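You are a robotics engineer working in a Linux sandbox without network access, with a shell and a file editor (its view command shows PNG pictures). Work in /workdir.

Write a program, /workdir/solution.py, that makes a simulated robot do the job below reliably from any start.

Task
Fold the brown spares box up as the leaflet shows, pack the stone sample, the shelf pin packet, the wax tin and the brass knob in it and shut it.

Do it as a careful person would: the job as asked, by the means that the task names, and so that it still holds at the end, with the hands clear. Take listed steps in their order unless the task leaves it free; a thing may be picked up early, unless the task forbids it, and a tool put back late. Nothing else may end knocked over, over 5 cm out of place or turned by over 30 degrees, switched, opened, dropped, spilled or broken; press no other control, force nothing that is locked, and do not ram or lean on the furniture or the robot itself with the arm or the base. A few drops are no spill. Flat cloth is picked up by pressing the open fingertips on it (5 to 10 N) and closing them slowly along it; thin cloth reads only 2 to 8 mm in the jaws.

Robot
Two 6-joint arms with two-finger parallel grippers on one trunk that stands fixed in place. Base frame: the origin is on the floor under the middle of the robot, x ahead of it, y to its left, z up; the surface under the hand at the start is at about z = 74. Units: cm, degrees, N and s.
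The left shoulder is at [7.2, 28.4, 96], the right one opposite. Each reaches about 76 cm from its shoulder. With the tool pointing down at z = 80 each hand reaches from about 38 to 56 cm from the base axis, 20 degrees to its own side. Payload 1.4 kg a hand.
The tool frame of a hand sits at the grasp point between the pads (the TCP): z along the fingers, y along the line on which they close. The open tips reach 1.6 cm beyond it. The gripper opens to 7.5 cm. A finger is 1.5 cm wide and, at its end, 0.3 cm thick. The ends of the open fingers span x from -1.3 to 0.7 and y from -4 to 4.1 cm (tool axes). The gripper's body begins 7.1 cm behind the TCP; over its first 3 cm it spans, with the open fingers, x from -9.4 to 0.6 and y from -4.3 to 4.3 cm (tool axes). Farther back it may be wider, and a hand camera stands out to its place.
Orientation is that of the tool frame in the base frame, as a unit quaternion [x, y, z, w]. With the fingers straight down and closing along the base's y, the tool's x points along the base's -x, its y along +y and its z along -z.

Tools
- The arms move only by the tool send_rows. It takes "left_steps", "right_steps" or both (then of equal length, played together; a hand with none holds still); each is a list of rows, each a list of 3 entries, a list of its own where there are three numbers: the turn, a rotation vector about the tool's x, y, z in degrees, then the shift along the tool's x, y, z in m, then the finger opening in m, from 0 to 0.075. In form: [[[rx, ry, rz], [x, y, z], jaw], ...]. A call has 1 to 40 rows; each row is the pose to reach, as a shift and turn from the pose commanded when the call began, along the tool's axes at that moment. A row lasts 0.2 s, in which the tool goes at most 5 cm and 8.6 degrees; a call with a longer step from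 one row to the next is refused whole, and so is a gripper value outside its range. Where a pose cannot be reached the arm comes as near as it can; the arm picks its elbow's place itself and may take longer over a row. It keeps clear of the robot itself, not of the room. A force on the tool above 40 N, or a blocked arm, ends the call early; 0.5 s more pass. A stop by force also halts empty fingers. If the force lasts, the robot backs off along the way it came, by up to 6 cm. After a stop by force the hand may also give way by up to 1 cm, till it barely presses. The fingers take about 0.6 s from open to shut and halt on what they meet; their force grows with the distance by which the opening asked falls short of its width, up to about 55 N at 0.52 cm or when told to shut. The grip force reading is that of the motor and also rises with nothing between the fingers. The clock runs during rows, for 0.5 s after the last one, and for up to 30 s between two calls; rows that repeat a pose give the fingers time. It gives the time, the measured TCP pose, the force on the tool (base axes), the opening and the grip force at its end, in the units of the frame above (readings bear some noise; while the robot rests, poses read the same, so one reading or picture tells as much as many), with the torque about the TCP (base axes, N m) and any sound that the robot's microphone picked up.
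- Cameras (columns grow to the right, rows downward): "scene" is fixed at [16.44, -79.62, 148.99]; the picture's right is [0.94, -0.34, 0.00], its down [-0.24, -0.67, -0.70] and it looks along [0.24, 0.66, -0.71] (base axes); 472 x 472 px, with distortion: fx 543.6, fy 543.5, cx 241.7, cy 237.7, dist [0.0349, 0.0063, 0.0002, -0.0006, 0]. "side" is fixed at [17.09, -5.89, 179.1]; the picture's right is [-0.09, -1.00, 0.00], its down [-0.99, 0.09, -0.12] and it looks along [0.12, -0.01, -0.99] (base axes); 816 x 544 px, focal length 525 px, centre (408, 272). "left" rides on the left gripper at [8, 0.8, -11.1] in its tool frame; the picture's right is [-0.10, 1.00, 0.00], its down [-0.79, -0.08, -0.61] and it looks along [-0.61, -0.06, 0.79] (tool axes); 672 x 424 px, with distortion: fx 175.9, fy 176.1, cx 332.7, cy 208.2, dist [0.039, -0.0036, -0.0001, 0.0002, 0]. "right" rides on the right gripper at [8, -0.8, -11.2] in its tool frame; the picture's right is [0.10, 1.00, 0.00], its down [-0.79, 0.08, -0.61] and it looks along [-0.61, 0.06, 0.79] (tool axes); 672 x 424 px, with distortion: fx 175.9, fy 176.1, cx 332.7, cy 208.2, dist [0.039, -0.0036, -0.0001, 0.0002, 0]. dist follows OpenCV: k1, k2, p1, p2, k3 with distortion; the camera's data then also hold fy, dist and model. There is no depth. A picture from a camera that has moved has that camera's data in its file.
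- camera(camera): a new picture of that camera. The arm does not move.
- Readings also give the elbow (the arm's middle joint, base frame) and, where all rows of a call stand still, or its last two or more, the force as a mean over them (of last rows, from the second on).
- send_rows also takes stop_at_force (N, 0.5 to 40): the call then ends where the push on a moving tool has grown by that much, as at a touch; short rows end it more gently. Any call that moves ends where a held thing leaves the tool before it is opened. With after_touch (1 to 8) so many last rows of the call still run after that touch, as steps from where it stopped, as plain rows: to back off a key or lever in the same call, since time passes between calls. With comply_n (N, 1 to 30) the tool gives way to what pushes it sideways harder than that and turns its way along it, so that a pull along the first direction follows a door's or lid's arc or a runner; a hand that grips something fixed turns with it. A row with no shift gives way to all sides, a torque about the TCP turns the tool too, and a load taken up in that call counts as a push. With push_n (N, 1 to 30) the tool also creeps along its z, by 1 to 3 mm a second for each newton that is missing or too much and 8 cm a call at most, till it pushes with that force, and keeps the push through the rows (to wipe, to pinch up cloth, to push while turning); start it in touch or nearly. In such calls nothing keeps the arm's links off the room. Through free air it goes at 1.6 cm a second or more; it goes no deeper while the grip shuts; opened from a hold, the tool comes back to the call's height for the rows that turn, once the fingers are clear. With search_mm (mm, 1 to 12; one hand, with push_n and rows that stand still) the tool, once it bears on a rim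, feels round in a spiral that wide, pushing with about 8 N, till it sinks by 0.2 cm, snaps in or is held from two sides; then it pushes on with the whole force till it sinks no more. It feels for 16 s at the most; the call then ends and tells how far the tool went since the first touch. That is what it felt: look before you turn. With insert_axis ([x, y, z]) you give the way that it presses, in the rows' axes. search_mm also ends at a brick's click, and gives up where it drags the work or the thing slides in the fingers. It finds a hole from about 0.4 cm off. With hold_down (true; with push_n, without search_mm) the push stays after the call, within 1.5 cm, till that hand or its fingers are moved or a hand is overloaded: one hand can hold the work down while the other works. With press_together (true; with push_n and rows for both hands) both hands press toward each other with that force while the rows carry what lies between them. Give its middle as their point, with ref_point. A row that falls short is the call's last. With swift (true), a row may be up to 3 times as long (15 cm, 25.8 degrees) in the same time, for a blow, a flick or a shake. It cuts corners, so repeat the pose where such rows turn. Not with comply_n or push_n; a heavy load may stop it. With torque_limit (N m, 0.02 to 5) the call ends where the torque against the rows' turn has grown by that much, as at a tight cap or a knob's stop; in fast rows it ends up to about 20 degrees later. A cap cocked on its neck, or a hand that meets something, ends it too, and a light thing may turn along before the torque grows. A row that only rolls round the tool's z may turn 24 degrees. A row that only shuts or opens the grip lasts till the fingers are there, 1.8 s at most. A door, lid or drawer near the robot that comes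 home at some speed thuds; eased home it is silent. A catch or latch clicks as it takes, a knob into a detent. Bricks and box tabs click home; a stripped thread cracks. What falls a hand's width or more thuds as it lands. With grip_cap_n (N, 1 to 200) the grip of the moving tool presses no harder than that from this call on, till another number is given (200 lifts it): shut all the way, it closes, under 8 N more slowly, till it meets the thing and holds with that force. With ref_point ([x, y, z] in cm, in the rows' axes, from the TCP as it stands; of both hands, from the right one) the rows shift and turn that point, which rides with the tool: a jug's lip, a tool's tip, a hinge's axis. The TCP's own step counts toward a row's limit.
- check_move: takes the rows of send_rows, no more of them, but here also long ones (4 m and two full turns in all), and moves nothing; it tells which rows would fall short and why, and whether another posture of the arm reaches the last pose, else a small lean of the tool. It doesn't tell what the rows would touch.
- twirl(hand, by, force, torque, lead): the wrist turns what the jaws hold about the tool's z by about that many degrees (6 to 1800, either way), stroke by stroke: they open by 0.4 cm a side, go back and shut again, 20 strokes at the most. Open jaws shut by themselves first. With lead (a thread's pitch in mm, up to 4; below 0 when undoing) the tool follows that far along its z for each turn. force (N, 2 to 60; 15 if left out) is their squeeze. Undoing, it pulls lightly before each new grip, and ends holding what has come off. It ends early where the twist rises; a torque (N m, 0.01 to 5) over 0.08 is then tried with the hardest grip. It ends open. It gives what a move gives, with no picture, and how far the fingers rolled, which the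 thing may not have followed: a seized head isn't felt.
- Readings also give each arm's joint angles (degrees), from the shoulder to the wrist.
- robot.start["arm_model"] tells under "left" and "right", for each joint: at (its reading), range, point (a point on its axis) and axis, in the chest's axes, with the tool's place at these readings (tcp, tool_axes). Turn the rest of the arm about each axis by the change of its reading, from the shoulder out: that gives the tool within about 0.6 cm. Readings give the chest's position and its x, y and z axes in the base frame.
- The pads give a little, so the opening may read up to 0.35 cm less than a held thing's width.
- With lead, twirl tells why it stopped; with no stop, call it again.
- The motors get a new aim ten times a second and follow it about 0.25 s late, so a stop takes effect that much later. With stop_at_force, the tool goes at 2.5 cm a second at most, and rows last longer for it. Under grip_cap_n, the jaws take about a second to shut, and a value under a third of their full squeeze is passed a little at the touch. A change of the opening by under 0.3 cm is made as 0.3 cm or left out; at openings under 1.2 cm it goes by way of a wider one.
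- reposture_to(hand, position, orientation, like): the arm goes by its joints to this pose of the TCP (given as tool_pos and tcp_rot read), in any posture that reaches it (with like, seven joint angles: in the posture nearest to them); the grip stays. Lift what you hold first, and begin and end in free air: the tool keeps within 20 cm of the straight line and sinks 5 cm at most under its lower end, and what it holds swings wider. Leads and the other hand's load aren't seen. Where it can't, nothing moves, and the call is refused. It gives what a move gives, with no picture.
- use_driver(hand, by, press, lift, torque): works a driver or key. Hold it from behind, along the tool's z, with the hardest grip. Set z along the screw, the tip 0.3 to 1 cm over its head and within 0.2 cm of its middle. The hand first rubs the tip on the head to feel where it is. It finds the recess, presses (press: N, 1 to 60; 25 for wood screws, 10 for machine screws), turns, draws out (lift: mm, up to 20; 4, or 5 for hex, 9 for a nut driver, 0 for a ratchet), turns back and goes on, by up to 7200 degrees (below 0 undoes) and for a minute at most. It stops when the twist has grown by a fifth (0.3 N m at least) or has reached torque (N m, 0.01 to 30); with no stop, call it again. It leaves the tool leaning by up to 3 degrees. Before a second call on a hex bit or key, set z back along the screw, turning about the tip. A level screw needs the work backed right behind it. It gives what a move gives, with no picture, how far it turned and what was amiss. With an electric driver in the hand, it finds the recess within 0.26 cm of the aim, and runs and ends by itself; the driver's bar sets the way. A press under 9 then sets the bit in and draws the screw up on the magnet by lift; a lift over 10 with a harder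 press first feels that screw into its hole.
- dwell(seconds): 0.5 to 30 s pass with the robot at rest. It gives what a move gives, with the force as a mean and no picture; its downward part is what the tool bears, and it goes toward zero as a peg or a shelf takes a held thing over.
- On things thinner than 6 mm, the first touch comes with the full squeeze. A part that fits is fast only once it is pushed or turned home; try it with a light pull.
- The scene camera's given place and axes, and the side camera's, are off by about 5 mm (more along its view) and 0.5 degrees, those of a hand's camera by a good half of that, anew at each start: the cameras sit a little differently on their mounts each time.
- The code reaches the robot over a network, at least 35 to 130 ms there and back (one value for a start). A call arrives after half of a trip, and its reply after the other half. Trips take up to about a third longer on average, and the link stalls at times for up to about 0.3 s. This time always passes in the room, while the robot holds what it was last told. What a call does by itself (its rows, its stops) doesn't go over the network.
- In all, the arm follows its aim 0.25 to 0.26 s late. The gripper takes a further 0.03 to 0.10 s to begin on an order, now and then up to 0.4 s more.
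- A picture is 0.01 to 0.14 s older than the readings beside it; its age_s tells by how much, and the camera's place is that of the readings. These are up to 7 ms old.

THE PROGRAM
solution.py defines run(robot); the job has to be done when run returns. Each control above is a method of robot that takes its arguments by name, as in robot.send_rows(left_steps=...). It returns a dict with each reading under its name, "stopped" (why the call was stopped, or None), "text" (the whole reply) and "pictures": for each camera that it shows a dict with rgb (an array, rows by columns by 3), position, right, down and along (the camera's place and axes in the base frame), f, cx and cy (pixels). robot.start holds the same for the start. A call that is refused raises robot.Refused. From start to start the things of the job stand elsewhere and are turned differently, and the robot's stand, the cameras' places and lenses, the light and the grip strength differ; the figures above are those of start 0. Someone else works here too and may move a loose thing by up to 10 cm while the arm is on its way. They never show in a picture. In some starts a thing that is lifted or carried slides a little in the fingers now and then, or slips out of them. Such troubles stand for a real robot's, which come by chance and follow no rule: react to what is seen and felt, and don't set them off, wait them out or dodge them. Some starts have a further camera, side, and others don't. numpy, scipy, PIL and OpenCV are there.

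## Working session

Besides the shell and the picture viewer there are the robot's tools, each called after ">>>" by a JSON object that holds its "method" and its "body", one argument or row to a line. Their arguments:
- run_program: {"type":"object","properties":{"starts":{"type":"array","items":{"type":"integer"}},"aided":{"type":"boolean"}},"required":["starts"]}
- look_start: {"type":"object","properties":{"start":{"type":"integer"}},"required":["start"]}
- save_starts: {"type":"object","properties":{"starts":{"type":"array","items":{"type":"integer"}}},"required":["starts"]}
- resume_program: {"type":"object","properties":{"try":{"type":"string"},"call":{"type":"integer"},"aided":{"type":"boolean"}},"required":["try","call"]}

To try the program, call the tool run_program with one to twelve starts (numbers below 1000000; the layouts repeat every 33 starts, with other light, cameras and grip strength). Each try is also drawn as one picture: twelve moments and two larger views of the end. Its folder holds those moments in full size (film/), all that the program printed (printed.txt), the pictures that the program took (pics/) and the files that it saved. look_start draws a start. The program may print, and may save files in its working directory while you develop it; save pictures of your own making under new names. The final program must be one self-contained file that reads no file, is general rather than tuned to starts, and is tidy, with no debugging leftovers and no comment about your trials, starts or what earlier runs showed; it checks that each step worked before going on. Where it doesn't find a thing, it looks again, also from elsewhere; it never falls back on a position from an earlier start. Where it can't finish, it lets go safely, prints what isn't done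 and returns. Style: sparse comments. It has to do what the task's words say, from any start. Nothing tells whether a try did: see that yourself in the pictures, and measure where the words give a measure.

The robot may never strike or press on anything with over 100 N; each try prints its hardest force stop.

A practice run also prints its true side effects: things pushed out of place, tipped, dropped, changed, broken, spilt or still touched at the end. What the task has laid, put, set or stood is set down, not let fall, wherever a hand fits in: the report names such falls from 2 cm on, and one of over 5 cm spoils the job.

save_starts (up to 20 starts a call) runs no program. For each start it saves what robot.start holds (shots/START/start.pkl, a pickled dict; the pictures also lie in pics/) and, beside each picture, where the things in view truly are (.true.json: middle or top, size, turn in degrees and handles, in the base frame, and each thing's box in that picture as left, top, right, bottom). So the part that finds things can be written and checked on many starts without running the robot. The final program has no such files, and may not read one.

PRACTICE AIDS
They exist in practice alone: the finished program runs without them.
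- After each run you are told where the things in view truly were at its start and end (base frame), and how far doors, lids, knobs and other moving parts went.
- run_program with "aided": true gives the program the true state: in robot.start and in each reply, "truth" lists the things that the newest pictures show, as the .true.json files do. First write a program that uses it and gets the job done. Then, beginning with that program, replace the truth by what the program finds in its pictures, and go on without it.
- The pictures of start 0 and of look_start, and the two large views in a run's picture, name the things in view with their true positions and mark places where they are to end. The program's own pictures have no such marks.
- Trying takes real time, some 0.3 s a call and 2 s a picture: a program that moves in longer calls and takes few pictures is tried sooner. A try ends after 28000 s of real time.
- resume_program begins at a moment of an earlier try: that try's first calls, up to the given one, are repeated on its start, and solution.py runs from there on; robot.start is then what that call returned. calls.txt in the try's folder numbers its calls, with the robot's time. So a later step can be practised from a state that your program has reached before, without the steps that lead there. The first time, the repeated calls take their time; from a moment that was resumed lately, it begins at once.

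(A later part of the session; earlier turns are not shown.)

```bash
cd /workdir; grep -v "stops so far\|hardest press" runs/078_start69/log.txt | cut -c1-190 | head -14; for s in 68 71; do echo == $s; grep -n "TROUBLE\|THING\|STATE \(stone\|pin\|wax\|brass\|flap\)" runs/077_start$s/log.txt | awk '/STATE flap/{f=1} f' | cut -c1-120; done; cat src/e_things.py
```

```text
419 SEEN look_at_lid:1814 38.7,-0.3,-0.8 err -1.4,0.4,0.2 sup 538/620 back:35[37](29/37) lid:22[20](34/34) flap:65[66](43/46) LW:98[96](43/44) RW:98[97](52/55)
420 shut_lid:1991 L 21.4,16.2,12.5 e0.5,0.2,0.1 w0.00 F[-6  0  1] R -7.9,-18.1,11.9 e0.1,-0.1,-0.1 w0.00 F[-2  1 -1] | 40.1,-0.7,-1 RS:89 RFE:90 RBE:86 LFE:90 front:90 top:90 back:37 LS:89 i
421 shut_lid:1992 L 20.9,5.4,12.6 e0.1,-0.1,0.2 w0.00 F[-6  1  0] | 40.1,-0.7,-1 
422 push_lid:1914 L 8.3,4.6,12.2 e-0.1,0.1,-0.2 w0.00 F[-1  0 -1] | 40.1,-0.7,-1 RBE:88 back:59 lid:45
423 half_shut:1952 R 12.0,-14.5,7.7 e0.7,-0.0,-0.1 w0.00 F[-3  0  1] | 40.1,-0.7,-1 LBE:88
424 half_shut:1953 R 11.4,-4.4,5.7 e0.1,0.1,-0.1 w0.00 F[-4  0  1] | 40.1,-0.7,-1 
425 half_shut:1954 R 11.2,-4.5,5.5 e-0.1,-0.0,-0.3 w0.00 F[ 5  1 -1] | 40.1,-0.7,-1 
426 half_shut:1956 L 0.3,4.5,9.8 e0.0,-0.0,-0.1 w0.00 F[ 5  0 -1] R 6.5,-4.5,6.2 e0.2,0.0,-0.1 w0.00 F[5 0 0] | 40.1,-0.7,-1 RBE:90 back:90 LBE:90 lid:59
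427 half_shut:1959 R 7.1,-14.4,9.3 e0.1,0.1,0.0 w0.00 F[-2  0  0] | 40.1,-0.7,-1 
430 SEEN bring_lid_down:1968 38.7,-0.4,-0.9 err -1.4,0.3,0.1 sup 61/76 lid:60[59](3/3)
431 push_lid:1914 L 0.4,4.4,9.6 e0.1,-0.1,-0.1 w0.00 F[-2  1  1] | 40.1,-0.7,-1 
432 tuck_flap:1928 L 0.2,4.5,9.8 e-0.0,0.0,-0.0 w0.00 F[ 4 -1 -1] | 40.1,-0.7,-1 
433 tuck_flap:1930 R -9.7,2.1,7.8 e-0.2,0.1,-0.0 w0.00 F[-1 -1  1] | 40.1,-0.7,-1 
434 tuck_flap:1933 R -8.2,1.8,7.6 e0.0,-0.2,-0.2 w0.00 F[-1 -1  3] | 40.1,-0.7,-1 
== 68
278:STATE flap call 345 t 666 | 39.5,0.0,0 RS:89 RFE:90 LS:89 RBE:86 LBE:86 front:90 top:90 LFE:90 inner:90 back:78 LW:9
281:   THING sample 24.6,31.9,120 err -0.3,-0.2 -1
283:   THING sample 24.6,31.7,120 err -0.3,-0.4 -1
293:   THING sample 41.0,3.7,91 err -0.8,-0.9 1
296:STATE stone call 361 t 702 | 39.5,0.0,0 RS:89 RFE:90 LS:89 RBE:86 LBE:86 front:90 top:90 LFE:90 inner:90 back:37 LW:
298:   THING packet 38.2,30.0,90 err -0.5,0.1 0
300:   THING packet 38.2,29.8,91 err -0.5,-0.1 1
310:   THING packet 36.0,4.8,179 err -0.8,-0.2 0
313:STATE pin call 376 t 734 | 39.5,0.0,0 RS:89 RFE:90 LS:89 RBE:86 LBE:86 front:90 top:90 LFE:90 inner:90 back:37 LW:96
315:   THING tin 38.4,-30.0,-8 err -1.0,-0.1 0
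317:   THING tin 38.3,-30.1,4 err -1.1,-0.2 0
327:   THING tin None
329:   THING tin 40.8,-5.2,18 err -1.0,-0.3 0
331:STATE wax call 395 t 763 | 39.5,0.0,0 RS:89 RFE:90 LS:89 RBE:86 LBE:86 front:90 top:90 LFE:90 inner:90 back:37 LW:96
334:   THING knob 28.2,-26.0,4 err -0.8,-0.1 0
336:   THING knob 28.1,-26.0,20 err -0.9,-0.1 0
346:   THING knob 35.2,-5.8,-5 err -0.8,-0.1 0
349:STATE brass call 411 t 792 | 39.5,0.0,0 RS:89 RFE:90 LS:89 RBE:86 LBE:86 front:90 top:90 LFE:90 inner:90 back:37 LW:
== 71
272:STATE flap call 333 t 682 | 39.0,0.1,-1 LFE:90 LS:89 RFE:90 RS:89 front:90 top:89 LBE:86 inner:90 RBE:86 back:79 LW:
275:   THING sample 48.0,33.9,-1 err 0.1,0.0 0
277:   THING sample 48.2,33.9,0 err 0.4,0.0 1
284:TROUBLE pack the stone sample: the stone sample slipped out of the fingers
290:   THING sample 36.6,17.9,90 err 0.1,-0.1 0
293:   THING sample 36.6,18.1,90 err 0.1,0.1 0
295:   THING sample 36.6,18.2,89 err 0.1,0.2 -1
303:   THING sample 27.7,29.9,0 err 0.1,-0.2 0
308:   THING sample 27.7,30.1,2 err 0.1,0.0 2
310:   THING sample 27.9,30.1,2 err 0.3,-0.0 2
317:TROUBLE pack the stone sample: the stone sample slipped out of the fingers
323:   THING sample 37.2,13.9,85 err -0.1,-0.4 2
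326:   THING sample 37.3,13.4,82 err 0.0,-0.9 -1
328:   THING sample 37.2,13.3,82 err -0.1,-1.0 -1
334:TROUBLE pack the stone sample: the stone sample slipped out of the fingers
340:   THING sample 37.4,13.9,78 err -0.1,-0.3 -2
343:   THING sample 37.5,13.4,79 err 0.0,-0.8 -1
345:   THING sample 37.5,13.3,79 err 0.0,-0.9 -1
353:   THING sample 28.8,30.1,0 err 0.2,-0.1 0
358:   THING sample 28.6,30.1,0 err 0.1,-0.1 0
360:   THING sample 28.8,30.1,0 err 0.3,-0.1 0
370:   THING sample 41.4,3.0,92 err 0.1,-1.1 2
373:STATE stone call 474 t 925 | 39.1,0.0,0 LFE:90 LS:89 RFE:90 RS:89 front:90 top:89 LBE:86 inner:90 RBE:86 back:40 LW:
375:   THING packet 37.5,34.4,4 err -0.1,-0.0 -1
377:   THING packet 37.5,34.5,5 err -0.1,0.1 0
387:   THING packet 36.2,4.6,179 err -0.3,-0.2 0
390:STATE pin call 489 t 951 | 39.1,0.0,0 LFE:90 LS:89 RFE:90 RS:89 front:90 top:89 LBE:86 inner:90 RBE:86 back:40 LW:96
392:   THING tin 47.5,-28.0,13 err -0.2,-0.4 0
394:   THING tin 47.5,-27.9,12 err -0.2,-0.3 0
404:   THING tin 41.2,-5.3,8 err -0.1,0.1 0
407:STATE wax call 504 t 980 | 39.1,0.0,0 LFE:90 LS:89 RFE:90 RS:89 front:90 top:89 LBE:86 inner:90 RBE:86 back:40 LW:96
409:   THING knob 37.9,-30.1,0 err -0.1,-0.4 0
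411:   THING knob 37.9,-30.1,15 err -0.1,-0.4 0
421:   THING knob 36.2,-5.4,3 err -0.1,-0.1 0
424:STATE brass call 519 t 1008 | 39.1,0.0,0 LFE:90 LS:89 RFE:90 RS:89 front:90 top:89 LBE:86 inner:90 RBE:86 back:40 LW


# ---------------------------------------------------------------- handling the things

TABLE_GRID = table_grid((0, 80), (-70, 70), 1)
SURVEY = [((0, 0, 0), (33, 17, 98)), ((10, 22, 25), (42, 16, 98)), ((-10, 5, -15), (38, 32, 98)),
          ((15, 0, 75), (33, 20, 94))]


def raised(P, height):
    return shift(z=height) @ P


def home(hand, jaw=None):
    return at(lean(hand, 0, 0, 15), (34, SIDE[hand] * 25, TABLE + 15), jaw)


def spot_near(cell, hand, name, where, within):
    """Looks for the thing round a place with the hand's camera, leaving out the card that stands in between."""
    view, (x, y) = cell.shoot(hand).view, where[:2, 3]
    hidden = np.zeros(view.known.shape, np.uint8)
    for P, corners in zip(placed(cell.box, cell.angles), CORNERS):
        if np.prod(apply(inv(P), [view.camera[:3, 3], (x, y, TABLE + 1)])[:, 2]) < 0:
            view.paint(hidden, apply(P, corners), 1)
    view.known *= 1 - cv2.dilate(hidden, np.ones((9, 9), np.uint8))
    return find_thing([view], name, (max(x - within, 19), x + within), (y - within, y + within))


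def search(cell, names):
    """Looks the table over, from more and more places, till these things are found."""
    views = []
    for stop in SURVEY:
        views += [shot.view for shot in tour(cell, [stop], WORLD)] + cell.views(['scene'])
        cell.things.update({name: find_thing(views, name) for name in names})
        if all(cell.things[name] is not None for name in names):
            return
    raise Trouble('the ' + ' and the '.join(name for name in names if cell.things[name] is None) + ' cannot be found')


def is_packed(cell, name):
    where = cell.things[name]
    return bool(cell.angles) and where is not None and (abs(apply(inv(cell.box), where[:3, 3])[:2]) < (6.5, 9.5)).all()


def opening(cell, name):
    return THINGS[name].pinch[2] + 1 if is_packed(cell, name) else OPEN


def leeway(cell, name, P):
    """The room that the open gripper at P has from the table, the other things and the raised card."""
    points = apply(P, gripper_skin(opening(cell, name)))
    low = points[points[:, 2] < TABLE + 2.4]
    gaps = [norm(low[:, :2] - where[:2, 3], axis=1).min() - radius(other)
            for other, where in cell.things.items() if other != name and where is not None]
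    if cell.angles:
        gaps.append(card_distance(placed(cell.box, cell.angles), points[points[:, 2] > TABLE + 1.5]).min() - 0.7)
    return min(gaps + [2]) if points[:, 2].min() > TABLE + 0.1 else -9


def bearing(cell, hand, where):
    x, y, _ = where[:3, 3] - cell.arms[hand].points[0]
    return np.degrees(np.arctan2(y, x))


def hand_for(cell, name):
    return 'left' if cell.things[name][1, 3] > 0 else 'right'


def grasps(cell, name, any_way):
    """Fingertip poses in the thing's frame that take it by its sides, the handiest first."""
    where, thing = cell.things[name], THINGS[name]
    found = []
    for yaw in range(0, 360, 15 if thing.round else 90 if any_way and thing.size[1] < 6 else 180):
        twist = wrap(yaw_of(where) + yaw - bearing(cell, hand_for(cell, name), where))
        for tilt in (0, 12, -12, 24, -24, 34, 43) if any_way else (0,):
            for roll in (0, -10, 10) if any_way else (0,):
                height = thing.pinch[0] + 0.4 * sin(abs(tilt)) + 0.05 * abs(roll)
                G = pose(rz(yaw)) @ pose(rx(-roll) @ ry(-tilt) @ DOWN, (0.6 * sin(tilt), 0, height))
                room = leeway(cell, name, where @ G)
                if room > -0.5 and abs(twist) < 135:
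                    risk = max(0, 1 - room) + 2 * sum((apart(where @ G, P) < (14, 30)).all() for P in cell.dead_ends)
                    found.append((abs(tilt) + 2 * abs(roll) + abs(twist) / 8 + 40 * risk, G))
    return [G for _, G in sorted(found, key=lambda f: f[0])]


def go_home(cell, hand):
    if apart(cell.arms[hand].aim, home(hand)[0])[0] > 2:
        travel(cell, {hand: home(hand, OPEN)}, WORLD)


def approach(cell, name, any_way=False):
    """A grasp and the way to a pose over it, if there is one within reach."""
    hand = hand_for(cell, name)
    for least_elbow, G in product((45, 25), grasps(cell, name, any_way)):
        P = cell.things[name] @ G
        for way in [(raised(P, 9), OPEN)], [home(hand, OPEN), (raised(P, 9), OPEN)]:
            if (cell.reaches({hand: way + [(P, OPEN), (raised(shift(0.4) @ P, 3), OPEN)]})
                    and cell.plan({hand: way}, 4, 10, OPEN)[-1][hand][1][2] > least_elbow):
                return G, way
    return None, None


def pull_in(cell, name):
    """Draws a thing that lies too far or too near for a grasp along with the fingertips."""
    where, hand = cell.things[name], hand_for(cell, name)
    way_in = np.array([38, SIDE[hand] * 33, TABLE]) - where[:3, 3]
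    along, length = way_in / norm(way_in), min(norm(way_in), 11)
    rim = -(solid(name) @ where[:3, :3].T @ along).min()
    leans = [(rz(bearing(cell, hand, where)) @ ry(-tilt) @ DOWN, tilt) for tilt in (20, 32, 42, 48)]
    for R, tilt in leans + [(lean(hand, 0, -25, 90), 25)]:
        behind = rim + 1.8 + 1.6 * sin(tilt) / cos(tilt)
        start, end = (pose(R, where[:3, 3] + d * along + (0, 0, 0.9)) for d in (-behind, length - behind + 1))
        down, pull = [home(hand, 2), (raised(start, 6), 2), (raised(start, 2), 2)], [(start, 2), (end, 2)]
        if cell.reaches({hand: down + pull}):
            cell.move(hand, *down, frame=WORLD)
            cell.move(hand, *pull, frame=WORLD, speed=1)
            cell.move(hand, (shift(*-along) @ end, 2), (raised(end, 9), OPEN), frame=WORLD, hold=1)
            cell.things[name] = spot_near(cell, hand, name, shift(*along * length / 2) @ where, 12)
            return
    cell.things[name] = None
    raise Trouble(f'the {name} is out of reach')


def pick(cell, name, any_way=False):
    """Takes the thing, still on the table, from straight above or any way. Gives the hand and the grasp."""
    _, least, most, force = THINGS[name].pinch
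    for _ in range(8):
        if cell.things[name] is None:
            search(cell, [name])
        hand, jaw = hand_for(cell, name), opening(cell, name)
        arm = cell.arms[hand]
        cell.relax(hand)
        go_home(cell, OTHER[hand])
        G, way = approach(cell, name, any_way)
        if G is None:
            if is_packed(cell, name):
                break
            (pull_in if any_way else park)(cell, name)
            continue
        cell.move(hand, *way, frame=WORLD, hold=5)
        for height, within in (3, 1.5), (2.6, 0.8):
            before = cell.things[name]
            seen = cell.things[name] = spot_near(cell, hand, name, before, 13)
            if seen is None:
                break
            swing = 0 if THINGS[name].round else wrap(yaw_of(seen) - yaw_of(before), 180)
            seen = cell.things[name] = flat(*seen[:2, 3], yaw_of(before) + swing)
            if apart(seen, before)[0] > within or abs(swing) > 12 or not cell.reaches({hand: [(seen @ G, jaw)]}):
                break
            cell.move(hand, (raised(seen @ G, height), jaw), frame=WORLD, speed=2, hold=3)
            arm.trim()
        else:
            cell.move(hand, (seen @ G, jaw), frame=WORLD, speed=0.6, hold=1)
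            if arm.miss()[2] > -0.7:
                cell.move(hand, (seen @ G, 0), frame=WORLD, hold=4, grip_cap_n=force)
                if least < arm.width < most:
                    cell.relax(hand)
                    return hand, G
                cell.move(hand, (arm.aim, jaw), frame=WORLD, hold=1)
        cell.move(hand, (shift(z=TABLE + 9 - arm.aim[2, 3]) @ arm.aim, jaw), frame=WORLD)
    cell.things[name] = None
    raise Trouble(f'the {name} could not be taken')


def carry(cell, hand, name, way, **how):
    """Moves a held thing, and checks that it is still in the fingers."""
    cell.move(hand, *[(P, 0) for P in way], frame=WORLD, **how)
    if cell.arms[hand].width < THINGS[name].pinch[1] - 0.4:
        cell.things[name] = None
        raise Trouble(f'the {name} slipped out of the fingers')


def set_down(cell, hand, name, P, gap=OPEN, rise=8):
    """Lowers the held thing from just above to the fingertip pose P, and lets it go."""
    arm = cell.arms[hand]
    arm.trim()
    carry(cell, hand, name, [raised(P, 0.05)], speed=1, hold=1)
    jaw = min(arm.width + gap, OPEN)
    cell.move(hand, (P, jaw), frame=WORLD, hold=2)
    cell.relax(hand)
    cell.move(hand, (raised(P, rise), jaw), frame=WORLD, hold=1, grip_cap_n=200)


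def is_aside(p, room, swept):
    """Whether a spot is clear of where the hands work and of the card in each of these placings."""
    return abs(p[1]) - room > 23 and all(card_distance(panels, [(*p, TABLE)])[0] > room + 1.5 for panels in swept)


def park(cell, name, swept=None):
    """Sets a thing aside, where it is out of the way and easy to take again."""
    hand, G = pick(cell, name, any_way=True)
    where, g, room = cell.things[name], SIDE[hand], radius(name) + 1
    swept = swept or [placed(cell.box, cell.angles)]
    others = [P[:2, 3] for other, P in cell.things.items() if other != name and P is not None]
    spots = [np.array((x, g * y)) for x in range(28, 52, 2) for y in range(26, 47, 2)]
    spots = [p for p in spots if is_aside(p, room, swept) and all(norm(p - q) > 10 for q in others)
             and cell.table[norm(TABLE_GRID[..., :2] - p, axis=2) < room + 1].all()]
    for p in sorted(spots, key=lambda p: norm(p - where[:2, 3]) + norm(p - (38, g * 30))):
        heading = yaw_of((where @ G)[:3, :3] @ DOWN)
        for swing in sorted((0, -heading / 2, -heading), key=lambda a: abs(heading + a)):
            goal = flat(*p, yaw_of(where) + swing)
            way = [raised(where @ G, 2.8), raised(goal @ G, 2.8)]
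            if cell.reaches({hand: [(P, 0) for P in way + [goal @ G, raised(goal @ G, 8)]]}):
                carry(cell, hand, name, way, speed=2, hold=1)
                set_down(cell, hand, name, goal @ G)
                cell.things[name] = spot_near(cell, hand, name, goal, 6)
                cell.move(hand, home(hand, OPEN), frame=WORLD)
                return
    set_down(cell, hand, name, where @ G)
    raise Trouble(f'there is no room to set the {name} aside')
```

```bash
cd /workdir; sed -n '273,373p' runs/077_start71/log.txt | grep -v "stops so far\|hardest press\|THING" | cut -c1-150; grep -n "THINGS = " -A12 src/c_vision.py
```

```text
334 go_home:1054 R -4.4,-24.8,15.1 e0.2,0.0,0.1 w7.49 F[-3 -1 -2] | 39.0,0.1,-1 
335 pick:1106 L 8.5,34.2,9.4 e-0.1,0.1,-0.1 w7.49 F[-6  0  0] | 39.0,0.1,-1 
337 pick:1116 L 8.8,34.4,3.5 e0.1,0.2,-0.0 w7.49 F[0 1 2] | 39.0,0.1,-1 
339 pick:1116 L 9.2,34.2,3.2 e0.2,-0.1,0.1 w7.49 F[-5 -1  2] | 39.0,0.1,-1 
340 pick:1119 L 8.8,34.3,0.5 e-0.2,0.1,0.0 w7.49 F[-2  0  2] | 39.0,0.1,-1 
341 pick:1121 L 8.8,34.3,0.4 e-0.2,0.1,-0.1 w4.99 F[-4  0  0] | 39.0,0.1,-1 
342 put_in:1867 L -3.0,19.0,3.4 e-0.0,-0.0,-0.1 w4.99 F[ 3 -1 -3] | 39.0,0.1,-1 back:40
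   >> stopped in row 5 (left hand): the held thing left the tool; the commanded pose is now the measured one
344 put_in:1869 L 2.4,4.0,3.5 e0.0,-0.1,-0.1 w0.00 F[ 1 -1  2] | 39.0,0.1,-1 
TROUBLE pack the stone sample: the stone sample slipped out of the fingers
345 release:2042 R -4.6,-24.9,15.1 e-0.0,0.0,0.0 w7.49 F[-1 -1 -1] | 39.0,0.1,-1 
346 release:2042 L 2.4,4.0,3.5 e-0.0,0.0,-0.0 w2.47 F[ 1 -1  2] | 39.0,0.1,-1 
347 retreat:2052 R -5.9,-26.9,17.9 e-0.2,-0.0,-0.1 w7.49 F[3 0 0] | 39.0,0.1,-1 
349 retreat:2052 L -6.4,27.3,17.7 e-0.2,0.2,-0.3 w2.47 F[2 0 1] | 39.0,0.1,-1 
357 SEEN look_at_lid:1814 38.9,-0.2,-0.6 err -0.1,-0.3,0.4 sup 519/601 back:38[40](33/38) lid:25[22](28/30) flap:64[66](49/51) LW:98[96](50/53) RW:96[
362 go_home:1054 R -5.1,-24.9,15.0 e-0.5,0.0,-0.0 w7.49 F[0 0 1] | 39.0,0.1,-1 
363 pick:1106 L -2.5,18.0,9.4 e-0.0,-0.0,-0.1 w7.46 F[1 1 1] | 39.0,0.1,-1 
365 pick:1116 L -2.6,18.3,3.4 e-0.0,0.0,-0.1 w7.46 F[0 0 2] | 39.0,0.1,-1 
367 pick:1116 L -2.6,18.3,3.1 e-0.0,0.0,-0.0 w7.46 F[-3  1  2] | 39.0,0.1,-1 
368 pick:1119 L -2.6,18.2,0.5 e-0.0,-0.1,0.0 w7.46 F[0 0 1] | 39.0,0.1,-1 
369 pick:1121 L -2.5,18.2,0.5 e-0.0,-0.1,-0.0 w4.99 F[-1  1  3] | 39.0,0.1,-1 
370 park:1170 L -11.1,29.9,3.2 e0.1,-0.1,-0.1 w4.99 F[ 2  0 -2] | 39.0,0.1,-1 
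371 set_down:1143 L -11.3,30.1,0.6 e-0.0,0.0,0.1 w4.99 F[1 0 2] | 39.0,0.1,-1 
372 set_down:1145 L -11.5,30.2,0.5 e-0.3,0.1,0.0 w7.49 F[-1  0  1] | 39.0,0.1,-1 
373 set_down:1147 L -11.2,30.1,8.4 e0.1,0.0,-0.1 w7.49 F[ 0  0 -3] | 39.0,0.1,-1 
375 park:1173 L -4.8,25.0,15.2 e0.3,-0.1,0.2 w7.49 F[-4  1  0] | 39.0,0.1,-1 
382 SEEN look_at_lid:1814 38.9,-0.2,-0.6 err -0.1,-0.3,0.4 sup 518/601 back:38[40](33/38) lid:25[22](27/30) flap:64[66](50/54) LW:98[96](50/53) RW:96[
383 go_home:1054 R -4.6,-25.0,15.0 e0.1,-0.1,-0.0 w7.49 F[-2 -1  0] | 39.0,0.1,-1 
384 pick:1106 L -11.9,30.1,9.4 e-0.3,0.1,-0.1 w7.49 F[-2 -1  0] | 39.0,0.1,-1 
386 pick:1116 L -11.5,30.2,3.4 e0.0,0.0,-0.1 w7.49 F[ 1 -1  2] | 39.0,0.1,-1 
388 pick:1116 L -11.1,30.1,3.1 e0.2,0.0,0.0 w7.49 F[-2  0  1] | 39.0,0.1,-1 
389 pick:1119 L -11.6,30.1,0.5 e-0.3,-0.0,-0.0 w7.49 F[1 0 2] | 39.0,0.1,-1 
390 pick:1121 L -11.5,30.0,0.4 e-0.1,-0.1,-0.1 w4.99 F[-3  0  0] | 39.0,0.1,-1 
391 put_in:1867 L -3.1,19.0,3.4 e-0.1,0.0,-0.0 w4.99 F[-3  1 -1] | 39.0,0.1,-1 
   >> stopped in row 7 (left hand): the held thing left the tool; the commanded pose is now the measured one
393 put_in:1869 L 2.3,4.0,3.6 e-0.1,-0.1,-0.1 w0.00 F[-1  1  1] | 39.0,0.1,-1 
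TROUBLE pack the stone sample: the stone sample slipped out of the fingers
394 release:2042 R -4.8,-25.0,15.0 e-0.1,0.0,-0.0 w7.49 F[-2 -2 -1] | 39.0,0.1,-1 
395 release:2042 L 2.4,3.9,3.4 e0.1,-0.1,-0.2 w2.47 F[-2  2  0] | 39.0,0.1,-1 
396 retreat:2052 R -5.8,-27.0,18.0 e-0.2,-0.1,0.0 w7.49 F[3 0 1] | 39.0,0.1,-1 
398 retreat:2052 L -6.2,27.2,17.5 e0.0,0.1,-0.5 w2.47 F[ 3 -1  1] | 39.0,0.1,-1 
406 SEEN look_at_lid:1814 38.9,-0.1,-0.6 err -0.1,-0.2,0.4 sup 503/594 back:39[40](32/37) lid:24[22](28/29) flap:64[66](46/48) LW:98[96](50/54) RW:96[
411 go_home:1054 R -4.7,-25.1,15.0 e-0.1,-0.2,-0.0 w7.49 F[0 1 2] | 39.0,0.1,-1 
412 pick:1106 L -1.8,14.0,9.4 e0.0,-0.0,-0.1 w7.44 F[0 0 1] | 39.0,0.1,-1 
414 pick:1116 L -1.8,13.5,3.4 e-0.1,-0.1,-0.1 w7.44 F[0 1 1] | 39.0,0.1,-1 
416 pick:1116 L -1.8,13.4,3.3 e0.0,-0.1,0.2 w7.44 F[0 1 2] | 39.0,0.1,-1 
417 pick:1119 L -2.0,13.4,0.5 e-0.1,-0.1,-0.0 w7.44 F[ 0 -1  2] | 39.0,0.1,-1 
418 pick:1121 L -1.9,13.3,0.4 e-0.0,-0.1,-0.1 w4.97 F[0 0 0] | 39.0,0.1,-1 
   >> stopped in row 6 (left hand): the held thing left the tool; the commanded pose is now the measured one
420 park:1170 L -11.0,30.1,3.2 e0.2,0.1,-0.1 w0.00 F[ 3  0 -1] | 39.0,0.1,-1 
TROUBLE pack the stone sample: the stone sample slipped out of the fingers
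421 release:2042 R -4.8,-25.2,14.9 e-0.1,-0.1,-0.0 w7.49 F[2 1 1] | 39.0,0.1,-1 
422 release:2042 L -11.0,30.2,3.1 e0.0,0.0,-0.1 w2.50 F[ 2 -1 -1] | 39.0,0.1,-1 
423 retreat:2052 R -5.7,-26.9,17.9 e-0.0,-0.0,-0.1 w7.49 F[3 0 1] | 39.0,0.1,-1 
425 retreat:2052 L -6.3,27.2,18.0 e-0.1,0.1,0.0 w2.50 F[-3  0  0] | 39.0,0.1,-1 
433 SEEN look_at_lid:1814 38.9,-0.2,-0.5 err -0.1,-0.3,0.5 sup 508/591 back:39[40](32/37) lid:24[22](29/30) flap:64[66](46/48) LW:98[96](49/53) RW:96[
438 go_home:1054 R -5.1,-24.7,15.0 e-0.4,0.1,-0.0 w7.49 F[ 0 -1  1] | 39.0,0.1,-1 
439 pick:1106 L -1.7,13.9,9.4 e-0.1,-0.2,-0.1 w7.46 F[1 0 1] | 39.0,0.1,-1 
441 pick:1116 L -1.6,13.5,3.5 e-0.1,-0.1,-0.0 w7.46 F[-1  1  2] | 39.0,0.1,-1 
443 pick:1116 L -1.6,13.5,3.0 e-0.1,-0.0,-0.1 w7.46 F[-2  1  1] | 39.0,0.1,-1 
444 pick:1119 L -1.4,13.5,0.6 e0.1,0.0,0.1 w7.46 F[0 0 2] | 39.0,0.1,-1 
445 pick:1121 L -1.4,13.4,0.5 e0.1,-0.0,0.0 w4.97 F[-3  1  2] | 39.1,0.0,-1 
446 park:1170 L -11.0,29.9,3.3 e0.1,-0.2,-0.0 w4.97 F[ 3  0 -3] | 39.1,0.0,0 
447 set_down:1143 L -11.2,30.3,0.5 e-0.0,0.1,-0.0 w4.97 F[1 0 0] | 39.1,0.0,0 
448 set_down:1145 L -11.4,30.2,0.4 e-0.2,0.1,-0.1 w7.46 F[ 2  0 -1] | 39.1,0.0,0 
449 set_down:1147 L -11.1,30.0,8.5 e0.1,-0.1,-0.0 w7.46 F[ 1  0 -2] | 39.1,0.0,0 
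451 park:1173 L -4.8,24.8,15.0 e0.3,-0.4,-0.0 w7.46 F[-3  0  0] | 39.1,0.0,0 
458 SEEN look_at_lid:1814 39.0,-0.3,-0.4 err -0.1,-0.3,-0.4 sup 515/593 back:39[40](33/37) lid:24[22](28/29) flap:64[66](45/48) LW:98[96](50/54) RW:96
459 go_home:1054 R -4.6,-24.7,15.1 e0.2,0.1,0.1 w7.49 F[-3 -1 -1] | 39.1,0.0,0 
460 pick:1106 L -10.7,30.4,9.5 e-0.3,0.1,-0.0 w7.46 F[-2  1  1] | 39.1,0.0,0 
462 pick:1116 L -10.6,30.3,3.4 e-0.1,0.0,-0.1 w7.46 F[0 0 1] | 39.1,0.0,0 
464 pick:1116 L -10.1,30.3,3.2 e0.2,0.0,0.1 w7.46 F[-3  0  1] | 39.1,0.0,0 
465 pick:1119 L -10.6,30.4,0.6 e-0.3,0.1,0.1 w7.46 F[1 0 2] | 39.1,0.0,0 
466 pick:1121 L -10.7,30.5,0.4 e-0.3,0.1,-0.1 w4.97 F[-1  0  0] | 39.1,0.0,0 
467 put_in:1867 L -3.0,19.1,3.4 e0.0,0.1,-0.1 w4.97 F[-3  1  0] | 39.1,0.0,0 
468 put_in:1869 L 2.6,4.2,3.5 e0.2,0.1,-0.2 w4.97 F[-3  1 -1] | 39.1,0.0,0 
469 set_down:1143 L 2.2,4.1,0.9 e-0.2,0.0,0.1 w4.97 F[-1  1  3] | 39.1,0.0,0 
470 set_down:1145 L 2.2,4.1,0.6 e-0.2,-0.0,-0.1 w5.88 F[2 0 0] | 39.1,0.0,0 
471 set_down:1147 L 2.5,4.2,6.6 e0.1,0.1,-0.1 w5.88 F[ 0 -1 -2] | 39.1,0.0,0 
472 put_in:1871 L -2.0,4.5,8.4 e0.0,-0.0,-0.2 w7.49 F[ 4 -2 -1] | 39.1,0.0,0 
474 go_home:1054 L -5.2,25.5,15.0 e-0.1,0.3,-0.0 w7.49 F[ 3 -1  0] | 39.1,0.0,0 
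474 SEEN stone 39.0,-0.3,-0.4 err -0.1,-0.3,-0.4
STATE stone call 474 t 925 | 39.1,0.0,0 LFE:90 LS:89 RFE:90 RS:89 front:90 top:89 LBE:86 inner:90 RBE:86 back:40 LW:96 lid:22 flap:66 RW:96
271:THINGS = {
272-    'stone sample': Thing((5, 7, 1.8), False, (0.5, 4.4, 5.4, 25), (2.4, 90)),
273-    'shelf pin packet': Thing((5.4, 4, 1.8), False, (0.5, 3.4, 5.8, 8), (-2.9, 0)),
274-    'wax tin': Thing((5, 5, 1.9), True, (0.5, 4.4, 5.4, 15), (2.4, 90)),
275-    'brass knob': Thing((3.4, 3.4, 2), True, (1.15, 1.1, 3.6, 20), (-2.9, 0)),
276-}
277-
278-
279-def ramp(x, zero, one):
280-    return np.clip((x - zero) / (one - zero), 0, 1)
281-
282-
283-def likeness(view, name):
```

```bash
cd /workdir; cat src/f_blank.py src/g_walls.py
```

```text
# ---------------------------------------------------------------- laying the blank out

MIDDLE = shift(6)
WORK_PLACE, LEAST_X = flat(39.2, 0, 0), 38.2


def survey(cell):
    """Finds the blank, the things and the free table, and learns the errors of the arms."""
    for hand in sorted(HANDS, key=lambda h: SIDE[h] * cell.arms[h].reading[1, 3]):
        cell.jump(hand, pose(DOWN, (30, SIDE[hand] * 20, 97)))
    shots = [cell.shoot('scene')] + tour(cell, SURVEY, WORLD) + [cell.shoot('scene')]
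    views = [shot.view for shot in shots]

    def fit(box):
        total = 0
        for shot in shots:
            shot.view.camera = cell.camera_of(shot)
            good, due = align(shot.view, box, True)
            total += 2 * good - due
        return total
    cell.box = max(blank_guesses(views), key=fit)
    cell.calibrate(shots)
    cell.limit = leaflet_foot(views, far_extent(cell.box, {}) - 1) - 0.9
    cell.place = flat(min(WORK_PLACE[0, 3], cell.limit - far_extent(WORLD, {})), 0, 0)
    cell.things = {name: find_thing(views, name) for name in THINGS}
    cell.table = table_map(views, TABLE_GRID) > 0.55
    for name, where in cell.things.items():
        if where is not None:
            cell.table |= norm(TABLE_GRID - where[:3, 3], axis=2) < radius(name) + 3


def is_in_place(cell, slack=1.0):
    x, y, _, _, _, yaw = difference(cell.place, cell.box) / slack
    return -0.6 < x < 1.5 and abs(y) < 2.5 and abs(yaw) < 3.5


def stroke(box, goal, limit, most):
    """Poses of the blank on its way toward the goal, turning by so much at the most."""
    swing = np.clip(wrap(yaw_of(goal) - yaw_of(box)), -most, most)
    a, b = (box @ MIDDLE)[:2, 3], (goal @ MIDDLE)[:2, 3]
    path = [flat(*a + k * (b - a), yaw_of(box) + k * swing) @ inv(MIDDLE) for k in np.linspace(0, 1, 9)]
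    return [box] + [shift(min(0, limit - far_extent(P, {}))) @ P for P in path[1:]]


def clear_table(cell):
    """Sets aside what lies where the blank and the hands will go, or is awkward to reach."""
    path = [cell.box]
    for _ in range(4):
        path += stroke(path[-1], cell.place, cell.limit, 56)
    swept = [placed(P, {}) for P in path]
    missing = [name for name, P in cell.things.items() if P is None]
    if missing:
        search(cell, missing)
    cell.move_both({hand: [home(hand, OPEN)] for hand in HANDS}, WORLD)
    for name in sorted(THINGS, key=lambda n: -abs(cell.things[n][1, 3])):
        p = cell.things[name][:2, 3]
        if not is_aside(p, radius(name), swept) or norm(abs(p) - (6, 30)) > 46:
            park(cell, name, swept)


def press_spots(path, least):
    """Pairs of spots on the blank, the widest first, that the hands may follow side by side along the path."""
    spots, panels = table_grid((-15, 28), (-13, 14), 2, -TABLE).reshape(-1, 3), placed(WORLD, {})
    for a in range(0, 360, 45):
        spots = spots[card_distance(panels, spots + (1.9 * cos(a), 1.9 * sin(a), 0)) < 0.3]
    tracks = np.array([apply(P, spots)[:, :2] for P in path])
    left, right = (np.flatnonzero(((tracks[..., 0] > 28) & (norm(tracks - (4, g * 26), axis=2) < 47)).all(0))
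                   for g in SIDE.values())
    between = tracks[:, left, None] - tracks[:, None, right]
    span = norm(between[0], axis=2) * (between[..., 1].min(0) > 13)
    pairs = sorted(np.argwhere(span > least), key=lambda ij: -span[tuple(ij)])
    return [{'left': spots[left[i]], 'right': spots[right[j]]} for i, j in pairs[:200:25]]


def bear_down(cell, ways, force):
    """Feels for the card with the fingertips, and presses on it with about this force."""
    arms = [cell.arms[hand] for hand in ways]
    for _ in range(8):
        short = [force - arm.force[2] if arm.miss()[2] + arm.offset[2] < -0.08 else force for arm in arms]
        if max(map(abs, short)) < 0.35 * force:
            return
        for arm, missing in zip(arms, short):
            arm.offset[2] = max(arm.offset[2] - missing / 45, -2)
        cell.move_both(ways, WORLD, hold=1)


def drag(cell, goal):
    """One stroke toward the goal with two fingertips pressed on the flat blank."""
    def ways(poses, *heights):
        return {hand: [at(lean(hand, 15), apply(P, spots[hand]) + (0, 0, z), 0) for P in poses for z in heights]
                for hand in HANDS}

    for most, least in (56, 26), (42, 26), (28, 24), (14, 20), (0, 13):
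        path = stroke(cell.box, goal, cell.limit, most)
        for spots in press_spots(path, least):
            if cell.reaches(ways(path[:1], 7, 0)) and cell.reaches(ways(path, -1)):
                break
        else:
            continue
        break
    else:
        raise Trouble('the flat box is out of reach')
    cell.move_both(ways(path[:1], 7, 1.5), WORLD, hold=2, grip_cap_n=200)
    cell.move_both(ways(path[:1], 0), WORLD, speed=0.7, hold=1)
    for part in path[:4], path[3:7], path[6:]:
        bear_down(cell, ways(part[:1], 0), 11)
        cell.move_both(ways(part, 0), WORLD, speed=1.2, hold=1)
    for arm in cell.arms.values():
        arm.offset[:2] = arm.miss()[:2].clip(-1.8, 1.8)
    with suppress(Unreachable):
        cell.move_both(ways(path[-1:], 0), WORLD, hold=1)
    cell.relax(*HANDS)
    cell.move_both(ways(path[-1:], 1, 5), WORLD)
    cell.box = path[-1]


def lay_out(cell):
    """Slides and turns the blank to the place where both hands can work on it."""
    for strokes in range(14):
        if is_in_place(cell, 2 if strokes < 9 else 3):
            return
        drag(cell, cell.place)
        ready(cell)
        locate(cell, cell.views(), {})
    raise Trouble('the flat box does not slide into place')


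CLOSE_UPS = [((10, 0, 0), (-4, 12, 16)), ((45, -10, 0), (-2, 12, 8)), ((20, 10, 45), (0, 12, 10)),
             ((15, 0, 90), (-4, 13, 8)), ((5, 10, 10), (4, 9, 9)), ((30, 0, -20), (-2, 9, 10))]


def close_look(cell):
    shots = tour(cell, CLOSE_UPS)
    ready(cell)
    cell.calibrate(shots + [cell.shoot('scene')])


# ---------------------------------------------------------------- folding the walls

SPRING_BACK = 0.58
EAR_IN = 76
# the range of angles to search, the angle that a fold should leave, and the least that will do
Crease = namedtuple('Crease', 'low high likely least', defaults=(None, -180))
FROM_SIDE = (35, 0, 90), (0, 14, 12)
FROM_FRONT = (10, 25, 0), (-4, 12, 12)


def measure(cell, creases, views):
    hoped = {name: crease.likely for name, crease in creases.items() if crease.likely is not None}
    locate(cell, views, {name: crease[:2] for name, crease in creases.items()}, {**cell.angles, **hoped})


def look(cell, creases, stops=(FROM_SIDE, FROM_FRONT), hands=HANDS):
    """Measures the box's pose and the creases. Gives those that are not folded far enough."""
    cell.relax(*hands)
    middle = flat(np.clip(cell.box[0, 3], 33, 43), np.clip(cell.box[1, 3], -6, 6), 0)
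    views = [shot.view for shot in tour(cell, stops, middle, hands)] + cell.views(['scene'])
    try:
        measure(cell, creases, views)
    except Trouble:
        measure(cell, creases, [shot.view for shot in tour(cell, SURVEY, WORLD, hands)] + cell.views(['scene']))
    return [name for name, crease in creases.items() if cell.angles[name] < crease.least]


def pinch(along, broad, p):
    """A fingertip pose at p, from the way the fingers point and the way their broad side goes."""
    z = np.array(along) / norm(along)
    y = np.cross(broad, z)
    y /= norm(y)
    return pose(np.c_[np.cross(y, z), y, z], p)


def drawn_back(P, distance):
    return P @ shift(z=-distance)


def astride(hand, x, z, jaw, finger=0, pitch=0, y=3, roll=18):
    """The jaws close along the box's X. (x, z) is their middle, or the tip of the near (-1) or far (1) finger."""
    middle = np.array([x, SIDE[hand] * y, z]) - finger * jaw / 2 * np.array([cos(pitch), 0, sin(pitch)])
    return at(ry(-pitch) @ lean(hand, roll, 0, 90), middle, jaw)


def shut_on_card(cell, hand, *way, force=200, most=0.45):
    cell.move(hand, *way, (way[-1][0], 0), speed=2, hold=3, grip_cap_n=force)
    if not 0.04 < cell.arms[hand].width < most:
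        raise Trouble(f'the {hand} hand did not get hold of the card')


def outside(cell, hand, P, distance):
    """A pose within reach that is drawn back from P in the plane of the card."""
    poses = [drawn_back(P @ pose(ry(a)), d) for d in (distance, distance - 2) for a in (0, -12, 12)]
    return next((Q for Q in poses if cell.reaches({hand: [(Q, None)]}, cell.box)), poses[0])


def take_card(cell, hand, P, force=200, gap=4, most=0.45):
    """Comes in along the fingers and pinches the card at P."""
    travel(cell, {hand: (outside(cell, hand, P, 8), gap)})
    shut_on_card(cell, hand, (P, gap), force=force, most=most)


def let_go(cell, hand, gap=3, distance=8):
    P = cell.aim(hand)
    cell.move(hand, (P, gap), hold=1)
    cell.relax(hand)
    cell.move(hand, (outside(cell, hand, P, distance), gap), grip_cap_n=200)


def side_grip(cell, hand, x, pitch=0, angle=88):
    g, name = SIDE[hand], hand + ' side'
    return frames({name: angle})[name] @ pinch((sin(pitch), -g * cos(pitch), 0), (1, 0, 0), (x, g * 12.6, CARD / 2))


def tipped_forward(angle, pivot=-6.95):
    return shift(angle / 8, 0, min(angle / 25, 1)) @ about(ry(-angle), (pivot, 0, 0))


def slide_to(cell, hand, place):
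    """Moves the box, which this hand holds, along the table."""
    P, cell.box = cell.aim(hand), place
    cell.move(hand, (P, 0), speed=1, spin=3, hold=1)
    cell.settle(hand)


def keep_in_place(cell, slack):
    """Brings the box to its place if it is not there."""
    if cell.angles.get('right side', 0) < 60:
        lay_out(cell)
    elif not is_in_place(cell, slack):
        take_card(cell, 'right', side_grip(cell, 'right', 0, 0, 86))
        slide_to(cell, 'right', cell.place)
        let_go(cell, 'right')
        look(cell, {})


def is_cramped(cell):
    """Whether the leaflet keeps the flat box too near the robot for work at its front."""
    return cell.place[0, 3] < LEAST_X


def hold_out(cell, hand, G, force):
    """Holds the box by a side. A cramped box is carried out, so that its lid leans on the leaflet."""
    take_card(cell, hand, G, 40 if is_cramped(cell) else force)
    if is_cramped(cell):
        pivot = -6.95 if min(cell.angles[h + ' front ear'] for h in HANDS) > 60 else -12.6
        way = [(tipped_forward(a, pivot) @ G, 0) for a in sweep(0, 24, 6)]
        cell.move(hand, *way)
        cell.box = WORK_PLACE
        cell.move(hand, *way[::-1], speed=1, spin=3, hold=1)
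        cell.settle(hand)


def put_back(cell, hand):
    if is_cramped(cell):
        slide_to(cell, hand, cell.place)
    let_go(cell, hand)


def fold_side(cell, attempt, hand):
    """Levers the side's edge off the table with one finger, then pushes the side over till it stays upright."""
    g, other, R = SIDE[hand], OTHER[hand], lean(hand, 55)
    rest = cell.angles.get(hand + ' side', 0)

    def tip(y, z):
        return at(R, (0, g * y, z) - R[:, 1] * g * 2, 4)

    def arc(r, start, end):
        return [tip(10.1 + r * cos(a), r * sin(a)) for a in sweep(start, end, 8)]

    def press(z):
        return at(lean(other, 15), (0, -g * 3, z), 0)

    keep_in_place(cell, 2)
    cell.move_both({hand: [tip(17, 8), tip(17, 4)], other: [press(10), press(1.2)]}, hold=1, grip_cap_n=200)
    cell.move(other, press(-0.3), speed=0.7, hold=1)
    bear_down(cell, {other: [(cell.arms[other].aim, 0)]}, 18)
    cell.move(hand, tip(16.2, 1.2))
    cell.move(hand, tip(16.2, -0.8), speed=0.7, hold=1)
    table = -0.8 - cell.arms[hand].miss()[2]
    if rest < 15:
        low, deep = table - 0.35, (0, 0.15, -0.15, 0.3, 0)[attempt]
        cell.move(hand, tip(16, low), tip(14.85 - deep, low), tip(14.25 - deep, low + 0.55), *arc(4.25 - deep, 8, 32),
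                  *arc(4.5, 40, 80), tip(16.5, 5), speed=0.8)
    fold = 156 + (min(2 * attempt + 88 - rest, 12) if rest > 70 else 0)
    cell.move(hand, tip(16.5, table + 0.25), tip(14, table + 0.25), speed=1)
    cell.move(hand, *arc(4, 15, fold), hold=1)
    cell.wait(6)
    cell.move(hand, *arc(4, 130, 60), tip(16, 9))
    cell.relax(other)
    cell.move(other, press(11))


def fold_ear(cell, hand, end, fold):
    """Pinches the ear and turns it about its crease."""
    g, name, e = SIDE[hand], f'{hand} {end} ear', 1 if end == 'back' else -1
    rest = cell.angles[name]

    def grip(a):
        G = pinch((e * sin(slant), -g * cos(slant), 0), (e, 0, 0), (e * 9.4, g * 13.3, CARD / 2))
        return frames({hand + ' side': 86, name: a})[name] @ G

    for slant, least in ((0, 28), (8, 33), (8, 38), (15, 44)) if end == 'front' else ((4, rest), (9, rest)):
        start = max(rest, least)
        around = pose(grip(start)[:3, :3], grip(rest)[:3, 3])
        above = [(drawn_back(grip(90 if end == 'front' else start), 7), 7), (drawn_back(around, 6), 7)]
        if cell.reaches({hand: above + [(shift(-0.1) @ around, 7), (grip(start), 3)]}, cell.box):
            break
    cell.move(hand, *above)
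    while fold > 134 and not cell.reaches({hand: [(grip(a), 0) for a in sweep(start, fold + 0.5, 20)]}, cell.box):
        fold -= 2
    shut_on_card(cell, hand, (around, 7), (grip(start), 3), force=20)
    cell.move(hand, *[(grip(a), 0) for a in sweep(start, fold, 6.5)], spin=7)
    cell.wait(5)
    cell.move(hand, *[(grip(a), 0) for a in sweep(fold, SPRING_BACK * fold, 6.5)], spin=7)
    let_go(cell, hand, 2.5)


def fold_ears(cell, attempt, hand, ends):
    other = OTHER[hand]
    keep_in_place(cell, 0.5 if attempt else 1)
    ends = [end for end in ends if cell.angles[f'{hand} {end} ear'] < EAR_IN]
    (hold_out if 'front' in ends else take_card)(cell, other, side_grip(cell, other, -1, 0, 84), 20)
    for end in ends:
        fold_ear(cell, hand, end, 146 + 2 * min(attempt, 2))
    cell.move(hand, (shift(0, SIDE[hand] * 6, 1) @ cell.aim(hand), None))
    cell.move(other, (side_grip(cell, other, -1, 0, 96), 0), hold=2)
    put_back(cell, other)


def tip_forward(cell, attempt, hand):
    """Tips the box onto its front, which creases the front wall and lifts its edge off the table."""
    G, most = side_grip(cell, hand, 0, -12, 86), 55 + 4 * min(attempt, 3)

    def tipped(a, box):
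        return blend(box, WORK_PLACE, ramp(a, 10, 35)) @ tipped_forward(a) @ G, 0

    take_card(cell, hand, G)
    cell.move(hand, *[tipped(a, cell.box) for a in sweep(5, most, 5)], frame=WORLD)
    cell.wait(4)
    cell.box = cell.place
    cell.move(hand, *[tipped(a, cell.box) for a in sweep(most - 5, 3, 5)], frame=WORLD)
    let_go(cell, hand)


def hold_down(cell, hand):
    """Holds the box by a side, pressing it on the table."""
    G = side_grip(cell, hand, 2.8, 0, 89)
    hold_out(cell, hand, G, 40)
    cell.move(hand, (drawn_back(G, -0.5), 0))


def crease_top(cell, attempt, hand):
    """Pinches the inner wall and bends it over the front wall till it keeps a square fold."""
    def near(x, z, jaw=7.4, pitch=0):
        return astride(hand, x, z, jaw, -1, pitch, 0, 33)

    def bent(front, tilt, wall=5.25):
        return near(-6.95 - wall * cos(front) + 2.6 * sin(tilt), 0.1 + wall * sin(front) + 2.6 * cos(tilt), 0, -tilt)

    keep_in_place(cell, 0.5 if attempt else 1)
    front, top = cell.angles['front'], cell.angles.get('top', 0)
    hold_down(cell, OTHER[hand])
    travel(cell, {hand: astride(hand, -8, 13, 7.4, 0, 0, 10, 33)})
    if top < 30:
        ways = [[near(-18.3, z, 7.4, pitch) for z in (9, 2.3)] for pitch in (0, -4, -8, -12)]
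        cell.move(hand, *next((way for way in ways if cell.reaches({hand: way}, cell.box)), ways[0]))
        cell.move(hand, *[near(-6.95 - 10.6 * cos(a), 10.7 * sin(a) - np.interp(a, (20, 62), (1.4, 2.7)))
                          for a in range(22, 95, 8)], speed=1.5)
        cell.move(hand, near(-6.6, 7.95, 0), jaw_speed=1, hold=2, grip_cap_n=200)
        cell.move(hand, *[bent(*a, 4.8) for a in ((100, 15), (100, 30), (80, 34))], speed=1)
    else:
        take_card(cell, hand, bent(front, front + top - 90)[0], gap=5)
    cell.move(hand, bent(55, 40, 4.9), bent(30, 47, 4.9), bent(8, 53, 5), bent(-8, 55, 5), speed=1, hold=1)
    cell.wait(5)
    cell.move(hand, bent(20, 50), bent(40, 50), bent(56, 50), bent(34, 33), speed=1)
    let_go(cell, hand)
    put_back(cell, OTHER[hand])


def roll_inner(cell, hand):
    """One finger stands the front wall up, the other rolls the inner wall down behind the ears."""
    arm = cell.arms[hand]

    def near(x, z, jaw=7.4, pitch=0):
        return astride(hand, x, z, jaw, -1, pitch)

    cell.move(hand, near(-13.4, 10.5), near(-13.4, 1.3), grip_cap_n=30)
    cell.move(hand, *[near(-7.05 - 5.3 * cos(a), max(1.3, 5.3 * sin(a) - 1.2)) for a in range(30, 88, 8)], speed=1)
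    for stop in ((-7.3, 4.3, 7.4, 38), (-7.3, 4.3, 7.4, 38), (-7.4, 4.2, 4.6, 38), (-7.3, 4, 4.4, 18),
                 (-7.2, 3.6, 4.2, 4), (-7.1, 2.8, 3.5), (-7.05, 2.2, 2.7), (-7.05, 1.8, 1.6)):
        arm.trim(0.7, 1.6)
        cell.move(hand, near(*stop), speed=1, jaw_speed=0.5)
        if arm.width > stop[2] + 0.7:
            raise Trouble('the inner wall jams')


def latch_inner(cell, attempt, hand):
    """Squeezes the doubled wall and drags its inner side down till both tabs click into the floor."""
    keep_in_place(cell, 1)
    hold_down(cell, OTHER[hand])
    travel(cell, {hand: astride(hand, -10, 13, 7.4, y=12)})
    if cell.angles['front'] < 80:
        cell.clicks = 0
        roll_inner(cell, hand)
    else:
        cell.move(hand, astride(hand, -6.3, 9, 4), astride(hand, -6.3, 2.5, 4))
    for y, force in (3, 12), (3, 17), (5.5, 14), (2, 22):
        if cell.clicks >= 2:
            break

        def wall(z, jaw):
            return astride(hand, -6.65, z, jaw, y=y)
        cell.relax(hand)
        cell.move(hand, wall(1.7, 2.4), wall(0.6, 2.4), speed=1, jaw_speed=1, hold=1)
        cell.move(hand, wall(0.8, 1.4), wall(1.4, 0.6), wall(1.9, 0), speed=0.3, hold=3, grip_cap_n=25)
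        cell.move(hand, wall(1.9, 0), hold=2, grip_cap_n=force)
        cell.move(hand, wall(0, 0), speed=0.3, hold=1)
        cell.move(hand, wall(0.6, 0), wall(0.6, 2.4))
    let_go(cell, hand, 3, 9)
    put_back(cell, OTHER[hand])


def fold_till(cell, creases, action, *arguments, stops=(FROM_SIDE, FROM_FRONT), done=lambda: True):
    """Tries a fold, with a look after each try."""
    for attempt in range(5):
        try:
            action(cell, attempt, *arguments)
        except Trouble as trouble:
            print(trouble)
            withdraw(cell)
            with suppress(Trouble):
                measure(cell, creases, cell.views())
        short = look(cell, creases, stops)
        if not short and done():
            return
    raise Trouble(f'the {(short or list(creases))[0]} does not stay folded')


def put_side_up(cell, hand):
    creases = {hand + ' side': Crease(0, 110, 87, 82), hand + ' front ear': Crease(-40, 5),
               hand + ' back ear': Crease(-40, 5)}
    fold_till(cell, creases, fold_side, hand)


def put_ears_in(cell, hand, ends=('back', 'front')):
    creases = {f'{hand} {end} ear': Crease(-40, 110, 85, EAR_IN) for end in ends}
    fold_till(cell, {**creases, 'left side': Crease(70, 100), 'right side': Crease(70, 100)}, fold_ears, hand, ends)


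def put_back_ears_in(cell):
    """A cramped box needs both back ears in before its lid can be lifted."""
    for hand in HANDS if is_cramped(cell) else ():
        put_ears_in(cell, hand, ['back'])


def start_front(cell):
    fold_till(cell, {'front': Crease(0, 50, 24, 16), 'right side': Crease(70, 100)}, tip_forward, 'right')


def start_inner(cell):
    fold_till(cell, {'front': Crease(5, 60, 25), 'top': Crease(0, 120, 82, 70)}, crease_top, 'left')


def put_front_up(cell):
    creases = {'front': Crease(10, 100, 90, 84), 'top': Crease(60, 110, 90), 'inner': Crease(-10, 110, 90)}
    fold_till(cell, creases, latch_inner, 'left', done=lambda: cell.clicks >= 2)
    cell.angles.update(top=90, inner=90)
```

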